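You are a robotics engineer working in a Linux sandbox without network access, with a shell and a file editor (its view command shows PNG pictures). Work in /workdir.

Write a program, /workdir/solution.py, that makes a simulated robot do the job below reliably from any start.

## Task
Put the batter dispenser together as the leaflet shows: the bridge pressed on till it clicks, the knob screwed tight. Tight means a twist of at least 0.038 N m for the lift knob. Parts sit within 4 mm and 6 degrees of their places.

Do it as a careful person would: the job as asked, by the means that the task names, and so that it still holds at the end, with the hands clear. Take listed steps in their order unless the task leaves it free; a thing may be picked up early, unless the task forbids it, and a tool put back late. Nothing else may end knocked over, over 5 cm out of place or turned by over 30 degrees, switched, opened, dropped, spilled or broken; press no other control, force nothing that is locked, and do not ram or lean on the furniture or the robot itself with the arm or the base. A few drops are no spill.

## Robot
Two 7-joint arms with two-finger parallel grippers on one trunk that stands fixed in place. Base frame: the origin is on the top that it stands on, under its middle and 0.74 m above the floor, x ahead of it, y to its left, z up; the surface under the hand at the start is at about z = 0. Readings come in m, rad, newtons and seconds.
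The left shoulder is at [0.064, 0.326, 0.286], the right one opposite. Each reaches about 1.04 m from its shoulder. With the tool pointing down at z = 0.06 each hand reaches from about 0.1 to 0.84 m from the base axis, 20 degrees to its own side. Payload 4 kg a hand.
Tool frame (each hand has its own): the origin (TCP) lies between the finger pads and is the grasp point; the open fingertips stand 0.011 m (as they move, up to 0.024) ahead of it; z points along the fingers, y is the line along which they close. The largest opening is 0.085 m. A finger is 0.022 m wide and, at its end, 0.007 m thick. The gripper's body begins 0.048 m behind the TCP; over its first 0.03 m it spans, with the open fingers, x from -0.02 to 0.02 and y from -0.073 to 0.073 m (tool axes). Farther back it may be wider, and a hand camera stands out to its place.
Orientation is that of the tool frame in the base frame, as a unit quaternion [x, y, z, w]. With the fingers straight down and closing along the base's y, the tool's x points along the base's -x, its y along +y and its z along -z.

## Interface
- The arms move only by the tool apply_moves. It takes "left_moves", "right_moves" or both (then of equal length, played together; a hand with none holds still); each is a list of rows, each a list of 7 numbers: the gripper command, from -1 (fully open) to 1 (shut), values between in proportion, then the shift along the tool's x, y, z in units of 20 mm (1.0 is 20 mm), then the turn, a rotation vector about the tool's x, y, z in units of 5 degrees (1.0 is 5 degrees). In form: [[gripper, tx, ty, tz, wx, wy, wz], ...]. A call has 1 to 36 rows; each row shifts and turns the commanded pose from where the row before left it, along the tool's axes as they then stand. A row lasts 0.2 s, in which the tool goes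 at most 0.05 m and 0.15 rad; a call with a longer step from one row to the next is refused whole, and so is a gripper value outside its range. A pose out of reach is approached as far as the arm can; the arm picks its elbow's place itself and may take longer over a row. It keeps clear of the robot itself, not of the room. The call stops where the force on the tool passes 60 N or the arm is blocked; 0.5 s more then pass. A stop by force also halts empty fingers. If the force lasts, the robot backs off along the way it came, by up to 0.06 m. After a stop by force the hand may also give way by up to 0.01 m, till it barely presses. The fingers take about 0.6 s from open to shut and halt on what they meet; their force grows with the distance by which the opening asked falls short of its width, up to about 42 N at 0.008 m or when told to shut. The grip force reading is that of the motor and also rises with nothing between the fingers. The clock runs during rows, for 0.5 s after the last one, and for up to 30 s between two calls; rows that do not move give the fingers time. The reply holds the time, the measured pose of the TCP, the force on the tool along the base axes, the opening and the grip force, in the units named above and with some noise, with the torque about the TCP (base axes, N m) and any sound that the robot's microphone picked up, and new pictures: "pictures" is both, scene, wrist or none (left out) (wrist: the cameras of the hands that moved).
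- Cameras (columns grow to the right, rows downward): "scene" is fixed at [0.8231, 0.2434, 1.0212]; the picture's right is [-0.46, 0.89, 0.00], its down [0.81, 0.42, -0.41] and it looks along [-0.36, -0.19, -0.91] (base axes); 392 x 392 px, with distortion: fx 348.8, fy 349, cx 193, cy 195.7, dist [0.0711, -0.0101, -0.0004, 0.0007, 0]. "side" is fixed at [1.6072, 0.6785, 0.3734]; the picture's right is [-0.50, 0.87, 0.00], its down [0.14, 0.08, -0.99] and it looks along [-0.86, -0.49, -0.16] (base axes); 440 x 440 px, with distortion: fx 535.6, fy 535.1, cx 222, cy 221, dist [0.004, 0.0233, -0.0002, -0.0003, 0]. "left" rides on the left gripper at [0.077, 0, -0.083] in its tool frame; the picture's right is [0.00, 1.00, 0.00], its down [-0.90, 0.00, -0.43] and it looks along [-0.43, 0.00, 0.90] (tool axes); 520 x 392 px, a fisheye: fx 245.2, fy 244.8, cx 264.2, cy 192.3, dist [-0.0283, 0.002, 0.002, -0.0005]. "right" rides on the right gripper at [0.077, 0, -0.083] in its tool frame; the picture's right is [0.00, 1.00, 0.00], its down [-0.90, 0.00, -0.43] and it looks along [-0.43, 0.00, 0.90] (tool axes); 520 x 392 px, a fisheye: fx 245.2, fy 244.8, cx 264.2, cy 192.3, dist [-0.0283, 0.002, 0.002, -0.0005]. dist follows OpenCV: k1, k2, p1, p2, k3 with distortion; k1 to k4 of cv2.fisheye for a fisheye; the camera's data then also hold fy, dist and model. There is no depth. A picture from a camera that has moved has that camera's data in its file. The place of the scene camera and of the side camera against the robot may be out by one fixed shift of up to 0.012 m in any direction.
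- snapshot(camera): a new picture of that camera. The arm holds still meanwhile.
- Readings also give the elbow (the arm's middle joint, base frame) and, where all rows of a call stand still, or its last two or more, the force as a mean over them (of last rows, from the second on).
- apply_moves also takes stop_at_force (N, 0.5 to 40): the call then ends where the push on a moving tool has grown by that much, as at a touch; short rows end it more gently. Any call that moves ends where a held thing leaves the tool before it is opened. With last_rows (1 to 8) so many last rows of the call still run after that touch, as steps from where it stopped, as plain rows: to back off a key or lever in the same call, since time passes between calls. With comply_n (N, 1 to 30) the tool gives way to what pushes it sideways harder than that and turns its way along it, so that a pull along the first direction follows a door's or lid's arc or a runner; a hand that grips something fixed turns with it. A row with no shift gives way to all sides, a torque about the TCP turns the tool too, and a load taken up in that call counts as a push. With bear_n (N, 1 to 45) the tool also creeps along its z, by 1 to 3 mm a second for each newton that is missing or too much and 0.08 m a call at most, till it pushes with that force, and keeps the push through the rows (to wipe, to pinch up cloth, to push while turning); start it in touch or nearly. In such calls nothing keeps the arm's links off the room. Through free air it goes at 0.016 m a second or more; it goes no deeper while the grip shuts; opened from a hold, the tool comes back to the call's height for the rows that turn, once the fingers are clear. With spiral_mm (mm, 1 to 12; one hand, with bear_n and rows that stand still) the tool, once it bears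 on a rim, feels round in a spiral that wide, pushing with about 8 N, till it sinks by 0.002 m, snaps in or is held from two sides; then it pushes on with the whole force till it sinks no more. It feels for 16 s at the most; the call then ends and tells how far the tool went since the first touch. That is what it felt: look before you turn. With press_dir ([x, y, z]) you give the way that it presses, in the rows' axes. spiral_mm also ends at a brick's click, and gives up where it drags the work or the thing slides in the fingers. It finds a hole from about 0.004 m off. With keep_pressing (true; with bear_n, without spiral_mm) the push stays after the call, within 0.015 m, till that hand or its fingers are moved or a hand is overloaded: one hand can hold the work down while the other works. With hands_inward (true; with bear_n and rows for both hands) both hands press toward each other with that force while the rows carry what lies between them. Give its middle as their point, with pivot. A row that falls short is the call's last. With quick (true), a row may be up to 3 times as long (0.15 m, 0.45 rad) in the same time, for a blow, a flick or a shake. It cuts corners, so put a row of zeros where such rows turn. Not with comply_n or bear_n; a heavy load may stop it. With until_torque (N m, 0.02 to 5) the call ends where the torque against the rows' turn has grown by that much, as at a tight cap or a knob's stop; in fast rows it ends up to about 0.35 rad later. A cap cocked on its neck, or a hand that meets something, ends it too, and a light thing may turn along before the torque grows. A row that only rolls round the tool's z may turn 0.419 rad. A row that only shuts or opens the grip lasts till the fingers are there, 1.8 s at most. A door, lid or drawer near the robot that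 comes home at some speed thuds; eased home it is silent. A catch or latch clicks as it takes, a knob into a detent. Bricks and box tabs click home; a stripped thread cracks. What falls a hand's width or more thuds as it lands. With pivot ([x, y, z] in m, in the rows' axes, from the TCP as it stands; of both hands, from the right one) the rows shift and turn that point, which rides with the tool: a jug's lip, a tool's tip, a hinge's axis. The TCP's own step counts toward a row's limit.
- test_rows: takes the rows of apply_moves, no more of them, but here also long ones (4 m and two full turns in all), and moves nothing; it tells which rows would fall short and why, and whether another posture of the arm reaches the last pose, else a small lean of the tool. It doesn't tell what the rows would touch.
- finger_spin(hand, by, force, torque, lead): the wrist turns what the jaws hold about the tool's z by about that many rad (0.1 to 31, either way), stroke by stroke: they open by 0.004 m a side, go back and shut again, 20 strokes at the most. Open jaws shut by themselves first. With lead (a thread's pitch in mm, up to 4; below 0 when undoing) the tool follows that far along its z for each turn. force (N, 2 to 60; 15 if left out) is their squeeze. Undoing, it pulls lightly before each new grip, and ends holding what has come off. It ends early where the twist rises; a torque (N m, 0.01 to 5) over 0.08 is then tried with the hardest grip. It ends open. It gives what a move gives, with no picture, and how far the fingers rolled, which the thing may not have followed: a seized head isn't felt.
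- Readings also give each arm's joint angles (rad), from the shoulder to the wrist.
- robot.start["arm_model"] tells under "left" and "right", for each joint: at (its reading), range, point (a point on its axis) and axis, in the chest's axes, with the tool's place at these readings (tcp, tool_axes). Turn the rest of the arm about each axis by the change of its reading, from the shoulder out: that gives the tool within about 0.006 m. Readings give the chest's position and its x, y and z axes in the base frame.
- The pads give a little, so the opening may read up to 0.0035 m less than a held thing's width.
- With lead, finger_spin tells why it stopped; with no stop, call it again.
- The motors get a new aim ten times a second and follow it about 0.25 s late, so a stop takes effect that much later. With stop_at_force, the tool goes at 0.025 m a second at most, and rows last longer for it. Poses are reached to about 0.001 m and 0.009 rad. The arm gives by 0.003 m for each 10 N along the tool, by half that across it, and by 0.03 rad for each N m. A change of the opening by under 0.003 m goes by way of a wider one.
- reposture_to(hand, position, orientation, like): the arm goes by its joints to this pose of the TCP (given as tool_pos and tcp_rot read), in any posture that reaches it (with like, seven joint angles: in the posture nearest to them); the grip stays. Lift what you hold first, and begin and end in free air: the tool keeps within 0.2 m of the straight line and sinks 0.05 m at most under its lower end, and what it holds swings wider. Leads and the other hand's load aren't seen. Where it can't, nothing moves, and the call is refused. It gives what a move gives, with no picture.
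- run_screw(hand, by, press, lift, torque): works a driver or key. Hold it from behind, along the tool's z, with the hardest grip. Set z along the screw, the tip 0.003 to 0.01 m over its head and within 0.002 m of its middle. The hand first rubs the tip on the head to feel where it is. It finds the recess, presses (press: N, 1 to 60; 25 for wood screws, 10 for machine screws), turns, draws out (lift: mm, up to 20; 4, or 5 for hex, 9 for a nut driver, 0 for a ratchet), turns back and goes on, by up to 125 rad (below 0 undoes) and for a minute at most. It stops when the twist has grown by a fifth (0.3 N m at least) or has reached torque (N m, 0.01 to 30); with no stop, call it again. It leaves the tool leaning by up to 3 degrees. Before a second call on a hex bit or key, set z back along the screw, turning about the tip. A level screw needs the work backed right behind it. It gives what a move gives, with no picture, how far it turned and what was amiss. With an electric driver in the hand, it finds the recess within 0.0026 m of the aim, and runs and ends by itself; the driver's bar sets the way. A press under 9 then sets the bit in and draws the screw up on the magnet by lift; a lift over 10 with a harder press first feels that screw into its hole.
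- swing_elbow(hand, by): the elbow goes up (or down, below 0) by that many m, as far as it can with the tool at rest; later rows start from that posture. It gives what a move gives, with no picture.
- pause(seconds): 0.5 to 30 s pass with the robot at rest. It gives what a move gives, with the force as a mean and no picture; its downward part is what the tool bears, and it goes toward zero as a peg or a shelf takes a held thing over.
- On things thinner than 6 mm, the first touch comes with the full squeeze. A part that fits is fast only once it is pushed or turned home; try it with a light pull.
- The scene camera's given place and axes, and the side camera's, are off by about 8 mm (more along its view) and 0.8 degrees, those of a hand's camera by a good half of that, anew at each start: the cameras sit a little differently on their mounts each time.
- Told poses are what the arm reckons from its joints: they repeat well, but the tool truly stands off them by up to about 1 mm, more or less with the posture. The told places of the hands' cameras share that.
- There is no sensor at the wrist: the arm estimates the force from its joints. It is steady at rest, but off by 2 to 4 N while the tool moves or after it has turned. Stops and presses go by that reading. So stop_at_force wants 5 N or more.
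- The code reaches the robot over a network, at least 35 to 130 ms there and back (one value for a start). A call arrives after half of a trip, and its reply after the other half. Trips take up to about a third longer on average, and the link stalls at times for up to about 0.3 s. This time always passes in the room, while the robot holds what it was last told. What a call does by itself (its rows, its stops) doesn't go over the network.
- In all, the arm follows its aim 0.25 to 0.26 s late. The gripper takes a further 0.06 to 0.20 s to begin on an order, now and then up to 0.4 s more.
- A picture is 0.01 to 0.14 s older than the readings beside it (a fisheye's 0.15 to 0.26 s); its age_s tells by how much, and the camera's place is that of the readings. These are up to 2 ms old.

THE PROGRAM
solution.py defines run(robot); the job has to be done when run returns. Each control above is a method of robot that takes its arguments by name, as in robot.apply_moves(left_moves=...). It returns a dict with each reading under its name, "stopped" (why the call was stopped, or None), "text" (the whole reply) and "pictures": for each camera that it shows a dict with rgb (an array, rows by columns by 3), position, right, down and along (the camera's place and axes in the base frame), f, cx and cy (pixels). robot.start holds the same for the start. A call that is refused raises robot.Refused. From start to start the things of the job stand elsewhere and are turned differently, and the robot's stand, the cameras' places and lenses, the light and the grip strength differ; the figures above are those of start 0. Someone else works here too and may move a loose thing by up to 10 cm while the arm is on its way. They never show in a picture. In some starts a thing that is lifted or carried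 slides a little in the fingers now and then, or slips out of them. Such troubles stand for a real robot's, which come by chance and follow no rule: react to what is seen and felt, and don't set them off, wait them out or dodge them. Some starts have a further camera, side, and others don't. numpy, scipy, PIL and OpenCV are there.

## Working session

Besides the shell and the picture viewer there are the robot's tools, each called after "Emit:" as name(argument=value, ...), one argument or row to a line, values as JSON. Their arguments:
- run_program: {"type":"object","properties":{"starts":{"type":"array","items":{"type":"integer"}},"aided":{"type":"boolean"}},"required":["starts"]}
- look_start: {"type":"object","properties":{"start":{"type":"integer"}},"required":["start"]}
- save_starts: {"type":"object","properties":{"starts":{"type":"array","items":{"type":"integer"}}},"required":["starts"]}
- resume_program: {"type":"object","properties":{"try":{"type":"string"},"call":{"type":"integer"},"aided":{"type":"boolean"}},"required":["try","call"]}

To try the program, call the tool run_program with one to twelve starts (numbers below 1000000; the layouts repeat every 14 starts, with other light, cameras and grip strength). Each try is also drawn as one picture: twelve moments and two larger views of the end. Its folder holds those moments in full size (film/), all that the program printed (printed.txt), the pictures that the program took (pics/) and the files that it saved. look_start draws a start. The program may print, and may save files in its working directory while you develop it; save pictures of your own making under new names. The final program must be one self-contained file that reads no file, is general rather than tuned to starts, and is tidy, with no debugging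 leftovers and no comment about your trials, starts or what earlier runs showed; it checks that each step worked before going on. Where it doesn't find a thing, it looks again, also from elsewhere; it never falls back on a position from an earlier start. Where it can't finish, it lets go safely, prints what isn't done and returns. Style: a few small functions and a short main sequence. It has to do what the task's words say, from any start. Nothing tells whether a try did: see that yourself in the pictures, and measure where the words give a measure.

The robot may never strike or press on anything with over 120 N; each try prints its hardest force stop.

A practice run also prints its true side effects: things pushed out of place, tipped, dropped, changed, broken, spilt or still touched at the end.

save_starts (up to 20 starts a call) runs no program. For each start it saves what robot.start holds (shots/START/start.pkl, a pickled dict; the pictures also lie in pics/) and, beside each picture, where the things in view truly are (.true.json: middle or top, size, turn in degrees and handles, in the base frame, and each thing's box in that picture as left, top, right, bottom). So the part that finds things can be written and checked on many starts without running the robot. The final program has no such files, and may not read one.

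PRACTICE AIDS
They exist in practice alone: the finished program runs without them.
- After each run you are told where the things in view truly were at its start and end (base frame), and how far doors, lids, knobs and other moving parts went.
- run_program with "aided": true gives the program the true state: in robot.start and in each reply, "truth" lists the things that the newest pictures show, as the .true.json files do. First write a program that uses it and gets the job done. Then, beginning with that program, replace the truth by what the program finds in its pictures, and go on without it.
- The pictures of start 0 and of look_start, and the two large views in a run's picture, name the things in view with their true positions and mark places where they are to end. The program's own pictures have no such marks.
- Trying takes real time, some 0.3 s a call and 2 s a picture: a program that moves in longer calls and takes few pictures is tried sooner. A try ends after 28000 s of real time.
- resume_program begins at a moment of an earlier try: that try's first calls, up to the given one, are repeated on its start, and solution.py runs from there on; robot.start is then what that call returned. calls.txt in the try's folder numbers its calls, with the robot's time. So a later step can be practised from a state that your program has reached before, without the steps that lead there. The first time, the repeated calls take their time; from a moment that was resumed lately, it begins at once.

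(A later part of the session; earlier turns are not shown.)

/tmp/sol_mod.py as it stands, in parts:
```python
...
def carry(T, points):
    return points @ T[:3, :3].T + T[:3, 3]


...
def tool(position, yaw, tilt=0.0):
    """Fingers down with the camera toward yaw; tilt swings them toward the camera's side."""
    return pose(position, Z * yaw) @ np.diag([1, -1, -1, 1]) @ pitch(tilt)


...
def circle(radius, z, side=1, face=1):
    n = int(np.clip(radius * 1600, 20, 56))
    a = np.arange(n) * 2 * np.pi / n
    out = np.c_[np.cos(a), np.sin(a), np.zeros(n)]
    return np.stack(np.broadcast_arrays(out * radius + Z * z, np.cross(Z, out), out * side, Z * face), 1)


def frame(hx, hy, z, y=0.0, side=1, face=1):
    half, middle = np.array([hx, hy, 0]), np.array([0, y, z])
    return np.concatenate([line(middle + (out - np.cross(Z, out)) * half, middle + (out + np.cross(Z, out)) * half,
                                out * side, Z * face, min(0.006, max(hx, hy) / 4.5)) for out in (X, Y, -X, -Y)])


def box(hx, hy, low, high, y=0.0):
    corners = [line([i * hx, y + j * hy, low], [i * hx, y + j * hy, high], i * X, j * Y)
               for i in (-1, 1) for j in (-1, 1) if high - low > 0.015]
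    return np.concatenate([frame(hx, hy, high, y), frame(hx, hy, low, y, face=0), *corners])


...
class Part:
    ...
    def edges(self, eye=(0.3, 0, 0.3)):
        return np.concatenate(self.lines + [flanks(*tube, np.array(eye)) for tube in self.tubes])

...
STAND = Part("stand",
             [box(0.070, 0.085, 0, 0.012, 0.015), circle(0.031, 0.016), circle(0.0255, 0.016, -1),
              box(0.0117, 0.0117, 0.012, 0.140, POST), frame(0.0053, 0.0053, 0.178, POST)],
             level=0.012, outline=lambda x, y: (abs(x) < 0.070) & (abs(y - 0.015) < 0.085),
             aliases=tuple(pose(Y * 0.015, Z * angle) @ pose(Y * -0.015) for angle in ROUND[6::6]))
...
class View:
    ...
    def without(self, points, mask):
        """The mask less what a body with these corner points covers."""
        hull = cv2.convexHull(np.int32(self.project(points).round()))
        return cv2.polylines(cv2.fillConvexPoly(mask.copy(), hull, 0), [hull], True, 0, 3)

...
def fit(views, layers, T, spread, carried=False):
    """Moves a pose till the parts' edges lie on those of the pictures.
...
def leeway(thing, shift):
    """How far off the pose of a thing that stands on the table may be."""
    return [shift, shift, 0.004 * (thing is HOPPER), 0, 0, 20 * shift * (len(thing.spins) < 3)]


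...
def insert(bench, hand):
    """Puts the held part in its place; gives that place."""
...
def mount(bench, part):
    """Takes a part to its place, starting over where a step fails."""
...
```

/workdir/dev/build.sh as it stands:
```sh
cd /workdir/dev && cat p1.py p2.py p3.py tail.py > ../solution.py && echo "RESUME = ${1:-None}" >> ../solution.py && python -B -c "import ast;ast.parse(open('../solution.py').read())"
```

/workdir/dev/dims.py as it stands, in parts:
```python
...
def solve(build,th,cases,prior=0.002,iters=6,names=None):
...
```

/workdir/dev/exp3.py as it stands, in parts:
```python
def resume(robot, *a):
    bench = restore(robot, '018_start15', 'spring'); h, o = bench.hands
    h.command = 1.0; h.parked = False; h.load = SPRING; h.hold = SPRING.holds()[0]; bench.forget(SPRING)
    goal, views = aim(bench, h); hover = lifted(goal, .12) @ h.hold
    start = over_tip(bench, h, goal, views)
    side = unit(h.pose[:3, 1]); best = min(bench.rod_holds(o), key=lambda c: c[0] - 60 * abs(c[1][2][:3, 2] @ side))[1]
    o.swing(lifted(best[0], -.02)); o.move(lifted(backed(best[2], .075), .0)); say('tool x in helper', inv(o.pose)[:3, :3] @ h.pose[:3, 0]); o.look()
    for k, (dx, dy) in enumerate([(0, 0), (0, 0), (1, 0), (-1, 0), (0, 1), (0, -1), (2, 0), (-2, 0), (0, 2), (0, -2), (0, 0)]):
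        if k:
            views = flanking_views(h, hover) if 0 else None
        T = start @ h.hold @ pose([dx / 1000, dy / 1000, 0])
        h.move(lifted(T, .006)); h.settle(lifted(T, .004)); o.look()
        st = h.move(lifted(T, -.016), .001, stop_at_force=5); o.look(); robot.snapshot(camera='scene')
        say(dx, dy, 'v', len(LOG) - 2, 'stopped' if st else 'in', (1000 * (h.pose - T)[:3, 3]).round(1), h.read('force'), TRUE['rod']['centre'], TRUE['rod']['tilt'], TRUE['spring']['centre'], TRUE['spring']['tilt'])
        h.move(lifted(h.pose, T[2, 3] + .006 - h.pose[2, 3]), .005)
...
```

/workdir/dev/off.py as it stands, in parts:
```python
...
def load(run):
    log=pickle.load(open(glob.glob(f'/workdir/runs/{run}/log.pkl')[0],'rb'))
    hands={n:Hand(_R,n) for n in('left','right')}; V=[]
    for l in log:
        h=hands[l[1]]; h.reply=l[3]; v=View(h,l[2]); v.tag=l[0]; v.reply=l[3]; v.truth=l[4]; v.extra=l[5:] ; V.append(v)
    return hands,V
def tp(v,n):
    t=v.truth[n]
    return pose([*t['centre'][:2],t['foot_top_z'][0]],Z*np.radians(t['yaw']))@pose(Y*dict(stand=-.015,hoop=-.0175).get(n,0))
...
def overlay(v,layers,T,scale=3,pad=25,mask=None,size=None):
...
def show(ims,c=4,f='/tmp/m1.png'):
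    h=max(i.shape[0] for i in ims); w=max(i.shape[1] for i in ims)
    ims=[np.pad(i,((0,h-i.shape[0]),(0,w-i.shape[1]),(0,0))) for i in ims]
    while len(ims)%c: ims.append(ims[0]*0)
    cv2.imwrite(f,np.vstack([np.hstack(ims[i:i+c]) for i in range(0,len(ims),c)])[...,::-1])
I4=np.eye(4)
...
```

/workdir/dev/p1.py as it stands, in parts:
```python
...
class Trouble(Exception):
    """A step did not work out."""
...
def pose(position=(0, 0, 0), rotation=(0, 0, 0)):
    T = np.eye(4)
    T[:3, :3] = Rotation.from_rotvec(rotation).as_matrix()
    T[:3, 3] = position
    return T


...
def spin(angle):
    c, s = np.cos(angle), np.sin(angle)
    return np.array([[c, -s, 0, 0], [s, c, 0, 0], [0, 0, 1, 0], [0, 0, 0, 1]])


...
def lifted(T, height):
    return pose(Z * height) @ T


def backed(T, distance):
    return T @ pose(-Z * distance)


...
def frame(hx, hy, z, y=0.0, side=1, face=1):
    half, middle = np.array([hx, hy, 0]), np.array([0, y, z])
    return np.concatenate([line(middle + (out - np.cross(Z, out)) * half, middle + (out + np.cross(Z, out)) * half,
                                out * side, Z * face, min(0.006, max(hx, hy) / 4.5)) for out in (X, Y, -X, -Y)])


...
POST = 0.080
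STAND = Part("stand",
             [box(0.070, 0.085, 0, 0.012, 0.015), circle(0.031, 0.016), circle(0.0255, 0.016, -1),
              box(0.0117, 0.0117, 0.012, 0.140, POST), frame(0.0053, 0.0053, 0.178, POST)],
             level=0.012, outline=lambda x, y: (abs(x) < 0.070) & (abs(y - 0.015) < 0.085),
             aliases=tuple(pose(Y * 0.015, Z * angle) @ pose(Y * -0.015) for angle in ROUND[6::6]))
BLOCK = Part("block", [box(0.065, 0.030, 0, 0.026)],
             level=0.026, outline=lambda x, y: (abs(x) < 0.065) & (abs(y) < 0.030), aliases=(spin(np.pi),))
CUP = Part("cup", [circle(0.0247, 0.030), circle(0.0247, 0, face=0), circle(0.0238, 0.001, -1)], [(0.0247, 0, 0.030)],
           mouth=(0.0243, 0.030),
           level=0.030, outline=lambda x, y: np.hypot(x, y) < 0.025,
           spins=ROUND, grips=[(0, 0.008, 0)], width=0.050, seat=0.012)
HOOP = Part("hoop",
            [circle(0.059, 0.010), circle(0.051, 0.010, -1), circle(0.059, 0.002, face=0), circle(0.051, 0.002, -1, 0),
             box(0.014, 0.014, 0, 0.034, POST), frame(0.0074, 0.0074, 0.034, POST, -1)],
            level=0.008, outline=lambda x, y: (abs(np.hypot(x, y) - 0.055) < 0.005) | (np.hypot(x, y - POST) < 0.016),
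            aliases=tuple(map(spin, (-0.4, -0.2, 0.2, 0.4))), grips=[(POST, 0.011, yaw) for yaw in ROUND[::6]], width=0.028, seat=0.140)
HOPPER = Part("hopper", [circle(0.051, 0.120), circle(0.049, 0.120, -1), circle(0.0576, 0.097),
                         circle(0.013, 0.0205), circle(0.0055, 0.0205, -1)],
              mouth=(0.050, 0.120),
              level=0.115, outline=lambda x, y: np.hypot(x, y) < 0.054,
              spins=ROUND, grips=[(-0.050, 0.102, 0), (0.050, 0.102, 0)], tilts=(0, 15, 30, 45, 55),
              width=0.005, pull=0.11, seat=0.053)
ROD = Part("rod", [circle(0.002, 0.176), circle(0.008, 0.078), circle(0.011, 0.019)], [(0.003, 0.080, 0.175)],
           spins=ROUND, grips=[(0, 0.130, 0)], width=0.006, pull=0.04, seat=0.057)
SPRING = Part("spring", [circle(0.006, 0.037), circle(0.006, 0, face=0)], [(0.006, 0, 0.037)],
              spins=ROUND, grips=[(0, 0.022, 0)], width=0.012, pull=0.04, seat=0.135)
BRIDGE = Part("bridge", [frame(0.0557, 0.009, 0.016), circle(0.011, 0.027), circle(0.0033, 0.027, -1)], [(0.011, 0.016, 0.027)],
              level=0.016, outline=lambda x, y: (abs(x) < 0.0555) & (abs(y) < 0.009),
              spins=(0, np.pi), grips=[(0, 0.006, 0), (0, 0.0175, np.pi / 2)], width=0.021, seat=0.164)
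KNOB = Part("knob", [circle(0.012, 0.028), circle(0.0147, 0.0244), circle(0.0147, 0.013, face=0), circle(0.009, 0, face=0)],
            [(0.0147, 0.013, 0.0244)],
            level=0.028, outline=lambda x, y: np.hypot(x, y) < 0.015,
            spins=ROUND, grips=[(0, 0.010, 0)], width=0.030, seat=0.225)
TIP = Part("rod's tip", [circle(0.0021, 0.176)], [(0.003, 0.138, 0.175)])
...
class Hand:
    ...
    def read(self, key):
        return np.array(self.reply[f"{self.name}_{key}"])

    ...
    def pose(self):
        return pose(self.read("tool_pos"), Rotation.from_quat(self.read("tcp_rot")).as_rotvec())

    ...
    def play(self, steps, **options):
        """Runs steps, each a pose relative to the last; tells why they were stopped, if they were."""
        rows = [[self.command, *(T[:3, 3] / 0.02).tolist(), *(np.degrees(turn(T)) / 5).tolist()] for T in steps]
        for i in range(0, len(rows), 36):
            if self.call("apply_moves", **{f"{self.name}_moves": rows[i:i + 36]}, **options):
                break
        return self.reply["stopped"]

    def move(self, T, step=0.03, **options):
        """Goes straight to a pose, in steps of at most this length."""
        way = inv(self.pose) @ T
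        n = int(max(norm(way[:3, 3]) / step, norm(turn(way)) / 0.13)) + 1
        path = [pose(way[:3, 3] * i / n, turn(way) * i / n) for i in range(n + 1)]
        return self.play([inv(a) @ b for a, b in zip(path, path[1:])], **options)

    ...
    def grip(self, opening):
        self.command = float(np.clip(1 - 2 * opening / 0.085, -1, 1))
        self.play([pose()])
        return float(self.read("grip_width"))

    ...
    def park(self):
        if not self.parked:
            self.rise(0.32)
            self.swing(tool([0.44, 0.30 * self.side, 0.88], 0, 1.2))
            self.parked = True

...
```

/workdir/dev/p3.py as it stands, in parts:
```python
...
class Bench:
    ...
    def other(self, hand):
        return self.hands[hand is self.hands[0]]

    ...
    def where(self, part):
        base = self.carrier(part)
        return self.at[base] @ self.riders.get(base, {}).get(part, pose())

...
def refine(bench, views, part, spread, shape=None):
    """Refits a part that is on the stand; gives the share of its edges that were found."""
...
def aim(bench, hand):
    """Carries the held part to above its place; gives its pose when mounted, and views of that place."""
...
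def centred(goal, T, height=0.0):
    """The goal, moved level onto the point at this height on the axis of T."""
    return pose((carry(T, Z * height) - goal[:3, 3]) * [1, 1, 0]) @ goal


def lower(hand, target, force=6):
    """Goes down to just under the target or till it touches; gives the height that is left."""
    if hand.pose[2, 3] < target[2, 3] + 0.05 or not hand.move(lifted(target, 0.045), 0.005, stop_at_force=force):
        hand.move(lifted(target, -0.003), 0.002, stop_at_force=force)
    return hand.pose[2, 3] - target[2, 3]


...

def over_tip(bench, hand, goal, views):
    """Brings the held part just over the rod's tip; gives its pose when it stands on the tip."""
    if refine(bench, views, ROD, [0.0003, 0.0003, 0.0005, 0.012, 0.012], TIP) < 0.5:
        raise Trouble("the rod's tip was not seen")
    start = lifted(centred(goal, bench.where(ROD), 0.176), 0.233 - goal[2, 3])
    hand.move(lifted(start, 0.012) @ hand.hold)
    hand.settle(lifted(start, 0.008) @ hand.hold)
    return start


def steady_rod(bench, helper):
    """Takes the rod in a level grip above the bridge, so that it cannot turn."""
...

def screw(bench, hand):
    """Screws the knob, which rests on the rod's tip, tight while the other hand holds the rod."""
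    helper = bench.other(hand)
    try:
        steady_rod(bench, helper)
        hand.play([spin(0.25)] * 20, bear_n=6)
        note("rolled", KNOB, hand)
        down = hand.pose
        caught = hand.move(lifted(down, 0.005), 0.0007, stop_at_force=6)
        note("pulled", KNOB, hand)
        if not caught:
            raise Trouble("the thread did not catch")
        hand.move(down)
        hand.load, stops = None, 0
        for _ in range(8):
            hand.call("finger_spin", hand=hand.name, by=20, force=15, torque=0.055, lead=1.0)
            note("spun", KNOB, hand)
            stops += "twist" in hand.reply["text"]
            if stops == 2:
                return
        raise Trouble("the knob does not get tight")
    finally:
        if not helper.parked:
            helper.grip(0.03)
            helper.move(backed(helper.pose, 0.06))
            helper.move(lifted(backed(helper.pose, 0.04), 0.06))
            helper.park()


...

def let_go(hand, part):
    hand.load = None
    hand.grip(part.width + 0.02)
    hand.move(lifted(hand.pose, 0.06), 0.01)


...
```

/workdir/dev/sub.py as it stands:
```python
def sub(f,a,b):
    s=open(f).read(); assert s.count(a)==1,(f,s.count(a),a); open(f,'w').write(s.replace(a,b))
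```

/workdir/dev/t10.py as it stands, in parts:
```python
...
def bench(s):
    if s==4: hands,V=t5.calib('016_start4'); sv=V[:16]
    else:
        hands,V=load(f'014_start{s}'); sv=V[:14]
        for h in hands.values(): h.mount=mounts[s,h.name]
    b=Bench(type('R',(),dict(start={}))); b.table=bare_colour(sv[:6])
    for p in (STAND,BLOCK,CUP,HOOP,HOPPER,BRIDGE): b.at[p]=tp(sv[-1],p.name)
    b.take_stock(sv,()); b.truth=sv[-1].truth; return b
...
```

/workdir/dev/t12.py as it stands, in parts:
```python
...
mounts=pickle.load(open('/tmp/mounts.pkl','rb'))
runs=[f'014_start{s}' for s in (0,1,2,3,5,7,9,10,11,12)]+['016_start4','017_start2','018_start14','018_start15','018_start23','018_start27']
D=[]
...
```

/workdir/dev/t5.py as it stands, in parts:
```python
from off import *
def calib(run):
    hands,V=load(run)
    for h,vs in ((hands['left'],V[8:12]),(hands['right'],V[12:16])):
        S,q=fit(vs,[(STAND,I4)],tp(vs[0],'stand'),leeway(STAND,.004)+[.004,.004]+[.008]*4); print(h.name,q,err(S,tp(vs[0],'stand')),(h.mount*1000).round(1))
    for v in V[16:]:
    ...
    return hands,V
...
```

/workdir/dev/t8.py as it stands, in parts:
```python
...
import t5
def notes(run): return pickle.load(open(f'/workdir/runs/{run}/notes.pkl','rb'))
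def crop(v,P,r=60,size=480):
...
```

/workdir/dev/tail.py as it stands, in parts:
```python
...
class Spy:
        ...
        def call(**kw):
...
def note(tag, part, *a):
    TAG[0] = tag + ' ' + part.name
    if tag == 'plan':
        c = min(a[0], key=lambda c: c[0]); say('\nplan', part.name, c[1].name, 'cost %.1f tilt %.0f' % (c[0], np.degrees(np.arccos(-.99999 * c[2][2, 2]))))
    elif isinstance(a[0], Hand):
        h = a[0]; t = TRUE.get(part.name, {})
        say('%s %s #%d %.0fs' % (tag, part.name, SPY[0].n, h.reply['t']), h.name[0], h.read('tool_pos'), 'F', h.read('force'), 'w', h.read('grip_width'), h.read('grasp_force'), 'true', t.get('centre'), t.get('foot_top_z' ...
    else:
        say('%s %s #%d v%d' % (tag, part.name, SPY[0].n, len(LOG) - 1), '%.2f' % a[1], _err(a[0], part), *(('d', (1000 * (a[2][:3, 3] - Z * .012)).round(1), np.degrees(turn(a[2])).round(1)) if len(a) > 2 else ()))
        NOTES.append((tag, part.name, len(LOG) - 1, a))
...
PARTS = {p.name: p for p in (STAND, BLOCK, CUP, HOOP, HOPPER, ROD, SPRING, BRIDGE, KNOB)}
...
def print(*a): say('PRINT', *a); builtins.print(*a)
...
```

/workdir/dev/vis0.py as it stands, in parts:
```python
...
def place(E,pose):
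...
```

View /tmp/m1.png

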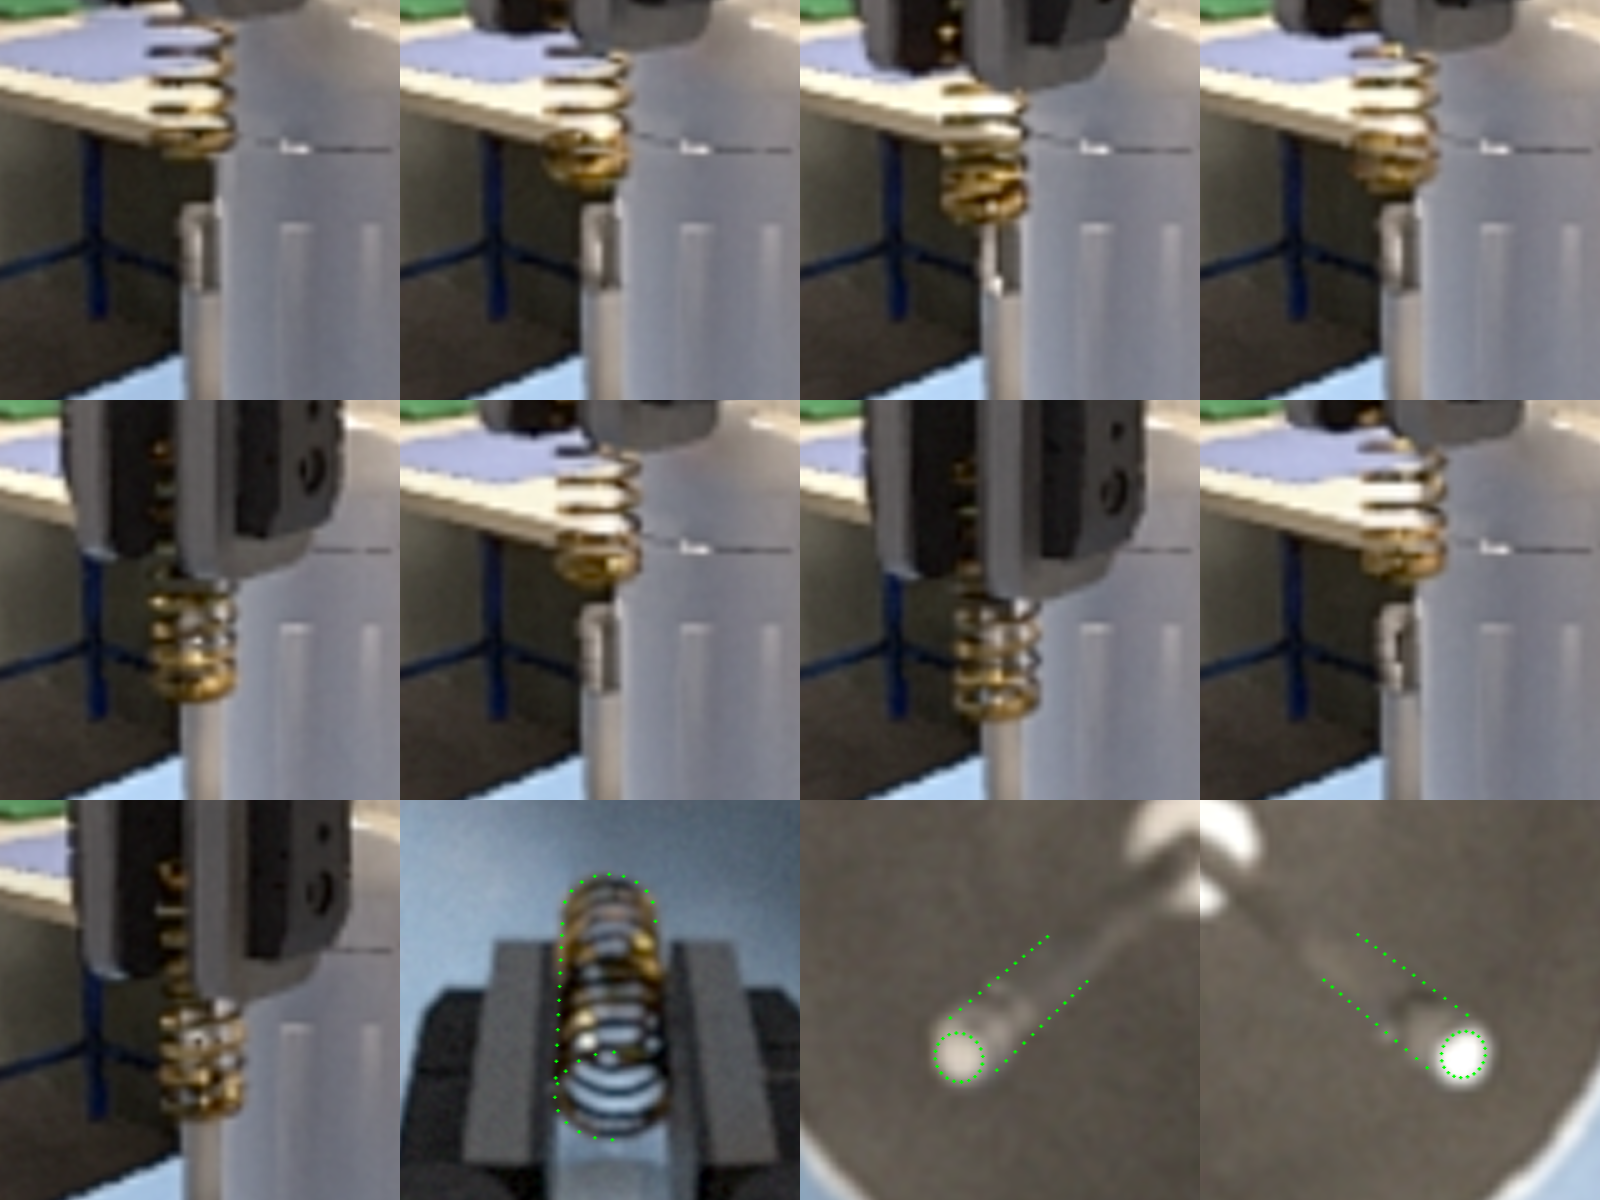

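```bash
cd /workdir/dev; cat dims.py; cat dims2.py; python - <<'EOF'
import sys; sys.dont_write_bytecode=True
from off import *
for run in ('014_start0','016_start4'):
    hands,V=load(run); print([(i,v.hand.name[0],v.tag[:14],round(v.tool[2,3],2)) for i,v in enumerate(V)])
EOF
```

```text
from off import *
import t5
mounts=pickle.load(open('/tmp/mounts.pkl','rb')) if os.path.exists('/tmp/mounts.pkl') else None
def data():
    R={}
    for s in (0,1,2,3,5,7,9,10,11,12):
        hands,V=load(f'014_start{s}')
        for h in hands.values(): h.mount=mounts[s,h.name]
        R[f'14_{s}']=V
    for s in (2,4): R[f'15_{s}']=t5.calib(f'015_start{s}')[1]
    return R
def solve(build,th,cases,prior=0.002,iters=6,names=None):
    th=np.array(th,float); th0=th.copy(); Ts=[c[1] for c in cases]
    for it in range(iters):
        P=build(th); A=np.eye(len(th))/prior**2; b=(th0-th)/prior**2; qs=[]
        for k,(views,T0,spread) in enumerate(cases):
            T,q=fit(views,[(P,I4)],T0,spread); qs.append(q); Ts[k]=T
            if q<.55: continue
            sp=np.pad(np.array(spread,float),(0,12-len(spread))); Js=[];ws=[];ps=[]
            reach=3 if it<2 else 2; offsets=np.arange(-reach,reach+.1,.5)
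            for v in views:
                px,n,sh=trace(v,[(P,I4)],T,sp,v.free)
                if not len(px): continue
                J=[]
                for i in range(len(th)):
                    d=np.zeros(len(th)); d[i]=1e-7
                    p2=trace(v,[(build(th+d),I4)],T,sp,v.free)[0]
                    J.append(((p2-px)*n).sum(1)/1e-7 if len(p2)==len(px) else np.zeros(len(px)))
                sl=v.slopes(px,n,offsets)
                before,here,after=sl[:,:-2],sl[:,1:-1],sl[:,2:]
                places=offsets[1:-1]+.25*(before-after)/np.minimum(before-2*here+after,-1e-6)
                w=((here>=before)&(here>after))*np.clip(here-.7,0,2)/2/(1+(2.5*places/offsets[-1])**2)
                i=np.arange(len(sl)),w.argmax(1); Js.append(np.c_[np.array(J).T,sh]); ws.append(w[i]); ps.append(places[i])
            J=np.concatenate(Js); w=np.concatenate(ws); p=np.concatenate(ps); m=len(th)
            H=J.T@(J*w[:,None]); g=J.T@(w*p); Hi=inv(H[m:,m:]+np.eye(len(H)-m))
            A+=H[:m,:m]-H[:m,m:]@Hi@H[m:,:m]; b+=g[:m]-H[:m,m:]@Hi@g[m:]
        th=th+np.linalg.solve(A,b); print(it,'q %.3f'%np.mean(qs),(th*1000).round(2),flush=True)
    print('sd',(1000*np.sqrt(np.diag(inv(A)))).round(2))
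    return th,Ts
if __name__=='__main__':
    R=data(); 
    cases=[([v],tp(v,'hopper'),[.003,.003]) for k,V in R.items() for v in V if v.tag=='hopper']+[([R['15_2'][i]],tp(R['15_2'][i],'hopper'),[.003,.003]) for i in (28,29)]
    from dataclasses import replace
    b=lambda t:replace(HOPPER,lines=[circle(t[0],.120),circle(t[1],.120,-1),circle(t[2],t[3]),circle(t[4],t[5]),circle(t[6],t[5],-1)],mouth=(t[0],.12))
    th,Ts=solve(b,[.0515,.050,.057,.098,.013,.020,.0055],cases)
    show([overlay(c[0][0],[(b(th),I4)],T,size=500,pad=10) for c,T in zip(cases,Ts)],4)
from dims import *
from dataclasses import replace
R=data(); ims=[]
def cs(tag,name,extra,spread): return [([v],tp(v,name),spread) for k,V in R.items() for v in V if v.tag==tag]+[([R[k][i]],tp(R[k][i],name),spread) for k,i in extra]
def go(b,th,cases,n=5):
    th,Ts=solve(b,th,cases); ims.extend([overlay(c[0][0],[(b(th),I4)],T,size=400,pad=10) for c,T in list(zip(cases,Ts))[-n:]])
print('hoop'); go(lambda t:replace(HOOP,lines=[circle(t[0],t[2]),circle(t[1],t[2],-1),circle(t[0],0,face=0),circle(t[1],0,-1,0),box(t[3],t[3],0,.034,t[5]),frame(t[4],t[4],.034,t[5],-1)]),[.059,.051,.008,.014,.0074,.08],cs('hoop','hoop',[('15_2',22),('15_2',23),('15_4',22),('15_4',23)],[.003,.003,0,0,0,.02]))
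print('cup'); go(lambda t:replace(CUP,lines=[circle(t[0],.03),circle(t[1],0,face=0),circle(t[2],t[3],-1)],tubes=[(t[1],0,.03)]),[.025,.025,.0235,.002],cs('cup','cup',[('15_2',16),('15_2',17),('15_4',16),('15_4',17)],[.003,.003]))
print('bridge'); go(lambda t:replace(BRIDGE,lines=[frame(t[0],t[1],t[2]),circle(t[3],.027),circle(t[4],.027,-1)]),[.0555,.0095,.016,.0105,.0034],cs('bridge','bridge',[],[.003,.003,0,0,0,.02]))
print('block'); go(lambda t:replace(BLOCK,lines=[box(t[0],t[1],0,t[2])]),[.065,.03,.026],cs('rod','block',[],[.003,.003,0,0,0,.02]))
print('stand'); cases=[([V[i] for i in idx],tp(V[idx[0]],'stand'),[.003,.003,0,0,0,.02]) for k,idx in (('15_2',(8,9,10,11)),('15_2',(12,13,14,15)),('15_4',(8,9,10,11)),('15_4',(12,13,14,15)),('15_2',(20,21)),('15_4',(20,21))) for V in [R[k]]]
go(lambda t:replace(STAND,lines=[box(t[0],t[1],0,t[2],t[3]),circle(t[4],.016),circle(t[5],.016,-1),box(t[6],t[6],.012,t[7],t[8]),frame(t[9],t[9],t[10],t[8])]),[.07,.085,.012,.015,.031,.026,.0117,.14,.08,.0053,.178],cases)
show(ims,5)
[(0, 'l', 'survey', np.float64(0.5)), (1, 'l', 'survey', np.float64(0.5)), (2, 'l', 'survey', np.float64(0.5)), (3, 'r', 'survey', np.float64(0.5)), (4, 'r', 'survey', np.float64(0.5)), (5, 'r', 'survey', np.float64(0.5)), (6, 'l', 'calib', np.float64(0.32)), (7, 'l', 'calib', np.float64(0.32)), (8, 'l', 'calib', np.float64(0.32)), (9, 'l', 'calib', np.float64(0.32)), (10, 'r', 'calib', np.float64(0.32)), (11, 'r', 'calib', np.float64(0.32)), (12, 'r', 'calib', np.float64(0.32)), (13, 'r', 'calib', np.float64(0.32)), (14, 'l', 'cup', np.float64(0.12)), (15, 'l', 'hoop', np.float64(0.12)), (16, 'l', 'hopper', np.float64(0.2)), (17, 'r', 'rod', np.float64(0.25)), (18, 'r', 'bridge', np.float64(0.12))]
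[(0, 'l', '', np.float64(0.5)), (1, 'l', '', np.float64(0.5)), (2, 'l', '', np.float64(0.5)), (3, 'l', '', np.float64(0.5)), (4, 'r', '', np.float64(0.5)), (5, 'r', '', np.float64(0.5)), (6, 'r', '', np.float64(0.5)), (7, 'r', '', np.float64(0.5)), (8, 'l', '', np.float64(0.3)), (9, 'l', '', np.float64(0.3)), (10, 'l', '', np.float64(0.3)), (11, 'l', '', np.float64(0.3)), (12, 'r', 'calibrate stan', np.float64(0.3)), (13, 'r', 'calibrate stan', np.float64(0.3)), (14, 'r', 'calibrate stan', np.float64(0.3)), (15, 'r', 'calibrate stan', np.float64(0.3)), (16, 'l', 'plan cup', np.float64(0.13)), (17, 'l', 'locate cup', np.float64(0.08)), (18, 'l', 'gripped cup', np.float64(0.24)), (19, 'l', 'gripped cup', np.float64(0.24)), (20, 'l', 'placed cup', np.float64(0.28)), (21, 'l', 'placed cup', np.float64(0.28)), (22, 'r', 'plan hoop', np.float64(0.13)), (23, 'r', 'locate hoop', np.float64(0.09)), (24, 'r', 'gripped hoop', np.float64(0.25)), (25, 'r', 'gripped hoop', np.float64(0.25)), (26, 'r', 'placed hoop', np.float64(0.28)), (27, 'r', 'placed hoop', np.float64(0.28)), (28, 'l', 'plan hopper', np.float64(0.23)), (29, 'l', 'locate hopper', np.float64(0.19)), (30, 'l', 'gripped hopper', np.float64(0.34)), (31, 'l', 'gripped hopper', np.float64(0.34)), (32, 'l', 'placed hopper', np.float64(0.29)), (33, 'l', 'placed hopper', np.float64(0.29)), (34, 'l', 'plan rod', np.float64(0.26)), (35, 'l', 'locate block', np.float64(0.21)), (36, 'l', 'gripped rod', np.float64(0.36)), (37, 'l', 'gripped rod', np.float64(0.36)), (38, 'l', 'placed rod', np.float64(0.32)), (39, 'l', 'placed rod', np.float64(0.32)), (40, 'l', 'plan spring', np.float64(0.17)), (41, 'l', 'locate block', np.float64(0.12)), (42, 'l', 'gripped spring', np.float64(0.31)), (43, 'l', 'gripped spring', np.float64(0.31)), (44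, 'l', 'placed spring', np.float64(0.29)), (45, 'l', 'placed spring', np.float64(0.29)), (46, 'l', 'plan bridge', np.float64(0.13)), (47, 'l', 'locate bridge', np.float64(0.08)), (48, 'l', 'gripped bridge', np.float64(0.3)), (49, 'l', 'gripped bridge', np.float64(0.3)), (50, 'l', 'placed bridge', np.float64(0.3)), (51, 'l', 'placed bridge', np.float64(0.3)), (52, 'r', 'plan knob', np.float64(0.16)), (53, 'r', 'locate block', np.float64(0.11)), (54, 'r', 'gripped knob', np.float64(0.3)), (55, 'r', 'gripped knob', np.float64(0.3))]
```

```bash
cd /workdir/dev; cat > dims5.py <<'EOF'
from dims import *
from dataclasses import replace
def cal(run,S):
    hands,V=load(run); N=pickle.load(open(f'/workdir/runs/{run}/notes.pkl','rb'))
    for tag,name,i,a in N:
        if tag=='calibrate' and a[1]>.8:
            V[i].hand.mount[:]=0; fit(V[i-3:i+1],[(S,I4)],a[0],leeway(STAND,.004)+[.004,.004]+[.008]*4)
    return V,N
RUNS=['016_start4','017_start2','018_start15','018_start27']
if __name__=='__main__':
    cases=[]
    for run in RUNS:
        V,N=cal(run,STAND)
        for tag,name,i,a in N:
            if (tag,name)==('refine','cup'): cases.append((V[i-1:i+1],tp(V[i],'stand'),[.003,.003,.004,0,0,.02]))
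            if (tag,name) in(('in hand','cup'),('in hand','hoop')):
                for v in V[i-1:i+1]: v.free=v.without(carry(v.tool@inv(V[i].tool)@a[0],PARTS[name].edges()[:,0]),v.clear)
                cases.append((V[i-1:i+1],tp(V[i],'stand'),[.003,.003,.004,0,0,.02]))
    b=lambda t:replace(STAND,lines=[box(t[0],t[1],0,t[2],.015),circle(t[3],.016),circle(t[4],.016,-1),box(t[5],t[5],.012,t[6],.08),frame(t[7],t[7],t[8],.08)])
    th,Ts=solve(b,[.07,.085,.012,.031,.0255,.0117,.14,.0053,.178],cases)
    print([round(1000*T[2,3],1) for T in Ts])
    show([overlay(c[0][0],[(b(th),I4)],T,size=900,pad=10,mask=c[0][0].free) for c,T in list(zip(cases,Ts))[1::6]],2)
EOF
time python dims5.py
```

```text
0 q 0.883 [ 69.99  85.    10.81  30.88  25.26  11.69 139.96   5.3  178.24]
1 q 0.895 [ 69.99  85.02  10.55  30.86  25.13  11.69 140.05   5.3  178.82]
2 q 0.898 [ 70.04  85.05  10.28  30.85  25.16  11.69 139.96   5.3  178.98]
3 q 0.898 [ 70.06  85.06  10.2   30.84  25.18  11.7  139.92   5.3  179.04]
4 q 0.898 [ 70.07  85.07  10.13  30.85  25.2   11.7  139.88   5.3  179.03]
5 q 0.898 [ 70.07  85.08  10.12  30.85  25.21  11.7  139.9    5.3  179.06]
sd [0.06 0.07 0.26 0.05 0.06 2.   0.24 2.   0.22]
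[np.float64(1.0), np.float64(0.8), np.float64(0.6), np.float64(-0.3), np.float64(-0.3), np.float64(0.2), np.float64(-0.4), np.float64(-0.3), np.float64(0.5), np.float64(0.6), np.float64(0.7), np.float64(1.1)]
real	0m11.020s
user	0m19.024s
sys	0m0.543s
```

View /tmp/m1.png

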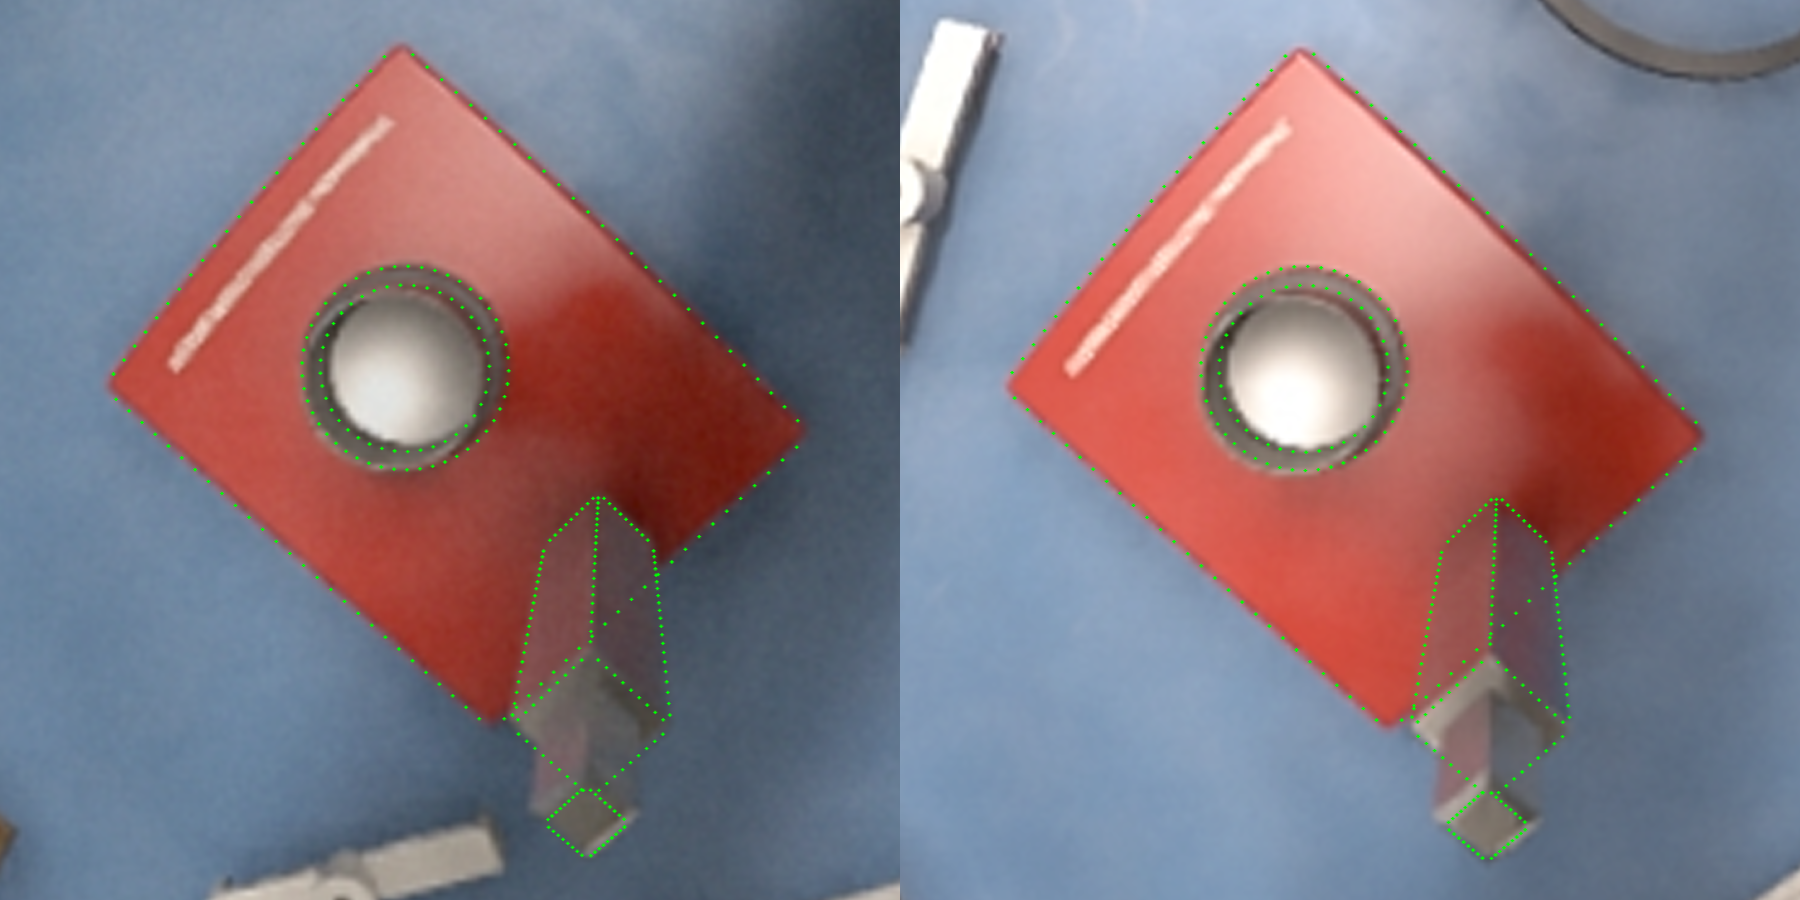

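```bash
cd /workdir/dev; cat > /tmp/e9.py <<'EOF'
import sys; sys.path.insert(0,'/workdir/dev'); sys.dont_write_bytecode=True
from sub import sub
sub('p1.py',"box(0.070, 0.085, 0, 0.012, 0.015), circle(0.031, 0.016), circle(0.0255, 0.016, -1)","box(0.070, 0.085, 0.001, 0.010, 0.015), circle(0.0309, 0.016), circle(0.0253, 0.016, -1)")
sub('p1.py',"min(0.006, max(hx, hy) / 4.5))","min(0.006, max(hx, hy) / 4.6))")
EOF
python /tmp/e9.py; cat > dims6.py <<'EOF'
from dims5 import *
R={run:cal(run,STAND) for run in RUNS}
def cases(key,name,spread,pair=True):
    out=[]
    for run,(V,N) in R.items():
        for tag,n,i,a in N:
            if (tag,n) in key and a[1]>.6 and not(run=='018_start15' and i>47):
                vs=V[i-1:i+1]
                if tag=='in hand':
                    for v in vs: v.free=v.without(carry(v.tool@inv(V[i].tool)@a[0],PARTS[n].edges()[:,0]),v.clear)
                if pair or V[i-1].tool[2,3]-V[i].tool[2,3]>.03 and abs(V[i-1].tool[0,3]-V[i].tool[0,3])<.04: out.append((vs,a[0] if n==name and tag!='in hand' else tp(V[i],name),spread))
    return out
def zs(cs,Ts,name): print('  z err',[round(1000*(T[2,3]-tp(c[0][1],name)[2,3]),1).item() for c,T in zip(cs,Ts)])
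cs=cases({('refine','cup'),('in hand','cup'),('in hand','hoop')},'stand',[.003,.003,.004,0,0,.02])
b=lambda t:replace(STAND,lines=[box(t[0],t[1],.001,t[2],.015),circle(t[3],.016),circle(t[4],.016,-1),box(t[5],t[5],.012,t[6],.08),frame(t[7],t[7],t[8],.08)])
th,Ts=solve(b,[.07,.085,.010,.0309,.0253,.0117,.14,.0053,.178],cs,iters=3); zs(cs,Ts,'stand')
for name,P,key in (('rod',TIP,{('in hand','spring'),('in hand','bridge'),('in hand','knob')}),('rod',ROD,{('refine','rod')}),('hopper',HOPPER,{('refine','hopper')}),('hoop',HOOP,{('refine','hoop')}),('cup',CUP,{('refine','cup')}),('bridge',BRIDGE,{('refine','bridge')})):
    cs=cases(key,name,[.001,.001,.003,.012,.012]); Ts=[fit(c[0],[(P,I4)],c[1],c[2]) for c in cs]; print(P.name,[round(q,2) for T,q in Ts]); zs(cs,[T for T,q in Ts],name)
cs=cases({('locate','block')},'block',[.003,.003,0,0,0,.02],False); print(len(cs))
th,Ts=solve(lambda t:replace(BLOCK,lines=[box(t[0],t[1],0,t[2])]),[.065,.03,.026],cs,iters=3)
EOF
time python dims6.py
```

```text
0 q 0.896 [ 70.04  85.07  10.18  30.86  25.16  11.69 140.18   5.24 178.79]
1 q 0.898 [ 70.05  85.08  10.29  30.86  25.06  11.69 140.28   5.22 179.1 ]
2 q 0.898 [ 70.09  85.1   10.15  30.85  25.1   11.69 140.23   5.19 179.14]
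sd [0.06 0.07 0.26 0.05 0.06 0.03 0.24 0.05 0.22]
  z err [-0.3, -1.4, -0.7, -1.2, -1.1, -0.8, -1.6, -1.6, -0.7, -0.7, -0.7, -0.5]
rod's tip [0.93, 0.91, 0.95, 0.69, 0.77, 0.94, 0.82]
  z err [0.2, 0.8, -0.1, 1.1, 1.5, 0.8, 1.0]
rod [0.87, 0.88, 0.84, 0.78, 0.81, 0.72, 0.71, 0.68, 0.8, 0.78]
  z err [0.7, 0.4, 0.8, 0.2, 0.9, 1.3, 1.5, 1.2, 1.1, 0.9]
hopper [0.87, 0.92, 0.84, 0.93, 0.94, 0.72, 0.91, 0.86]
  z err [0.3, -0.0, 0.3, 0.4, 0.3, -0.4, 0.4, -0.0]
hoop [0.91, 0.5, 0.91, 0.28, 0.92, 0.73, 0.83]
  z err [-0.2, -0.7, 0.0, 0.3, -1.2, -0.7, 0.0]
cup [0.92, 0.88, 0.93, 0.77]
  z err [-1.6, -1.6, -3.6, -2.5]
bridge [0.91, 0.88]
  z err [0.3, 0.7]
8
0 q 0.959 [64.87 29.79 26.41]
1 q 0.962 [64.85 29.74 26.53]
2 q 0.962 [64.85 29.74 26.55]
sd [0.19 0.09 0.55]
real	0m7.809s
user	0m12.329s
sys	0m0.715s
```

```bash
cd /workdir/dev; cat > /tmp/e10.py <<'EOF'
import sys; sys.path.insert(0,'/workdir/dev'); sys.dont_write_bytecode=True
from sub import sub
sub('p1.py',"frame(0.0053, 0.0053, 0.178, POST)","frame(0.0052, 0.0052, 0.1785, POST)")
sub('p1.py',"box(0.065, 0.030, 0, 0.026)","box(0.0649, 0.0298, 0, 0.026)")
s=open('p3.py').read()
a=s.index('def lower(hand'); b=s.index('def over_tip(')
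s=s[:a]+'''def lower(hand, target):
    """Goes down to just under the target or till it touches; gives the height that is left."""
    if hand.pose[2, 3] < target[2, 3] + 0.05 or not hand.move(lifted(target, 0.045), 0.005, stop_at_force=6):
        hand.move(lifted(target, -0.003), 0.0015, stop_at_force=5)
    return hand.pose[2, 3] - target[2, 3]


def set_down(hand, goal, slack):
    """Lowers the held part to within slack of the goal, trying a little to each side wherever it is stopped."""
    across = hand.pose[:3, 1]
    for x, y in ((0, 0), (1, 0), (-1, 0), (0, 1), (0, -1), (2, 0), (-2, 0)):
        nudged = pose(0.0015 * (x * np.cross(Z, across) + y * across)) @ goal
        if x or y:
            hand.move(lifted(hand.pose, 0.005))
        hand.move(centred(hand.pose, nudged @ hand.hold))
        if lower(hand, nudged @ hand.hold) < slack:
            note("down", hand.load, hand, nudged @ hand.hold)
            return nudged
        note("stuck", hand.load, hand, nudged @ hand.hold)
    raise Trouble(f"the {hand.load.name} does not go in")


def press(hand, force):
    """Presses the held part down, feeling round a little for the way in."""
    hand.play([pose()] * 8, bear_n=force, spiral_mm=2.5, press_dir=(-hand.pose[2, :3]).tolist())
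    note("pressed", hand.load, hand)


'''+s[b:]
a=s.index('def screw(bench'); b=s.index('def let_go(')
s=s[:a]+'''def start_thread(hand):
    """Turns the knob under light pressure till a light pull shows that it is on the thread."""
    for attempt in range(3):
        if attempt:
            hand.play([spin(-0.25)] * 20)
            press(hand, 9)
        hand.play([spin(0.25)] * 20, bear_n=6)
        note("rolled", KNOB, hand)
        down = hand.pose
        hand.play([pose()] * 8, bear_n=6, press_dir=[0, 0, -1])
        note("pulled", KNOB, hand)
        caught = hand.pose[2, 3] < down[2, 3] + 0.008
        hand.play([pose()] * 10, bear_n=3)
        if caught:
            return
    raise Trouble("the thread did not catch")


def screw(bench, hand):
    """Screws the knob, which rests on the rod's tip, tight while the other hand holds the rod."""
    helper = bench.other(hand)
    try:
        steady_rod(bench, helper)
        start_thread(hand)
        hand.load, stops = None, 0
        for _ in range(3):
            hand.call("finger_spin", hand=hand.name, by=20, force=15, torque=0.055, lead=1.0)
            note("spun", KNOB, hand)
            stops += "twist" in hand.reply["text"]
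        raise SystemError("dev: stop here")
    except Trouble:
        if not helper.parked:
            helper.grip(0.03)
            helper.move(backed(helper.pose, 0.06))
            helper.move(lifted(backed(helper.pose, 0.04), 0.06))
            helper.park()


def insert(bench, hand):
    """Puts the held part in its place; gives that place."""
    part = hand.load
    goal, views = aim(bench, hand)
    if part in (HOPPER, ROD, BRIDGE):
        base = HOOP if part is HOPPER else HOPPER
        refine(bench, views, base, [0.001, 0.001, 0.001, 0.005, 0.005, 0.01 * (base is HOOP)])
        goal = centred(goal, bench.where(base), {HOPPER: 0, ROD: 0.02, BRIDGE: 0.12}[part])
    if part is KNOB:
        lower(hand, lifted(over_tip(bench, hand, goal, views), -0.003) @ hand.hold)
        note("on tip", KNOB, hand)
        screw(bench, hand)
    elif part is SPRING:
        threaded = set_down(hand, lifted(over_tip(bench, hand, goal, views), -0.025), 0.004)
        lower(hand, lifted(centred(goal, threaded), 0.013) @ hand.hold)
    elif part is BRIDGE:
        set_down(hand, lifted(over_tip(bench, hand, goal, views), -0.025), 0.004)
        set_down(hand, goal, 0.012)
        press(hand, 12)
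    else:
        set_down(hand, goal, 0.0025 if part is CUP else 0.006)
    return goal


'''+s[b:]
open('p3.py','w').write(s)
sub('tail.py',"'F', h.read('force'), 'w'","'F', h.read('force'), 'M %.3f' % h.read('wrist_torque')[2], 'w'")
EOF
python /tmp/e10.py; sh build.sh
```

```text
(no output)
```

Emit:
run_program(
  starts=[27],
  aided=true,
)

```text
start 27: the program ran to its end; ended at 277 s after 100 calls; force stops 0; side effects: none; picture: runs/021_start27/film.png
truly, at the start (base frame, m): dispenser stand middle [0.474, 0.011, 0.089], turned 136.0 degrees; drip cup middle [0.297, 0.132, 0.015], turned -70.0 degrees; hoop bracket middle [0.693, 0.056, 0.017], turned 100.0 degrees; batter hopper middle [0.74, -0.109, 0.06], turned -27.0 degrees; valve rod middle [0.308, -0.03, 0.096], turned -173.0 degrees; valve spring middle [0.266, -0.035, 0.045], turned -173.0 degrees; guide bridge middle [0.552, -0.142, 0.014], turned -5.0 degrees; lift knob middle [0.225, -0.04, 0.04], turned -173.0 degrees; leaflet middle [0.514, -0.319, 0.133], turned 177.0 degrees; parts block middle [0.266, -0.035, 0.023], turned -173.0 degrees
truly, at the end (base frame, m): dispenser stand middle [0.474, 0.011, 0.089], turned 136.0 degrees; drip cup middle [0.293, 0.111, 0.015], turned -78.0 degrees; hoop bracket middle [0.693, 0.056, 0.017], turned 100.0 degrees; batter hopper middle [0.74, -0.109, 0.06], turned -27.0 degrees; valve rod middle [0.308, -0.03, 0.096], turned -173.0 degrees; valve spring middle [0.266, -0.035, 0.045], turned -173.0 degrees; guide bridge middle [0.552, -0.142, 0.014], turned -5.0 degrees; lift knob middle [0.225, -0.04, 0.04], turned -173.0 degrees
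Trying again: the cup slipped out.
```

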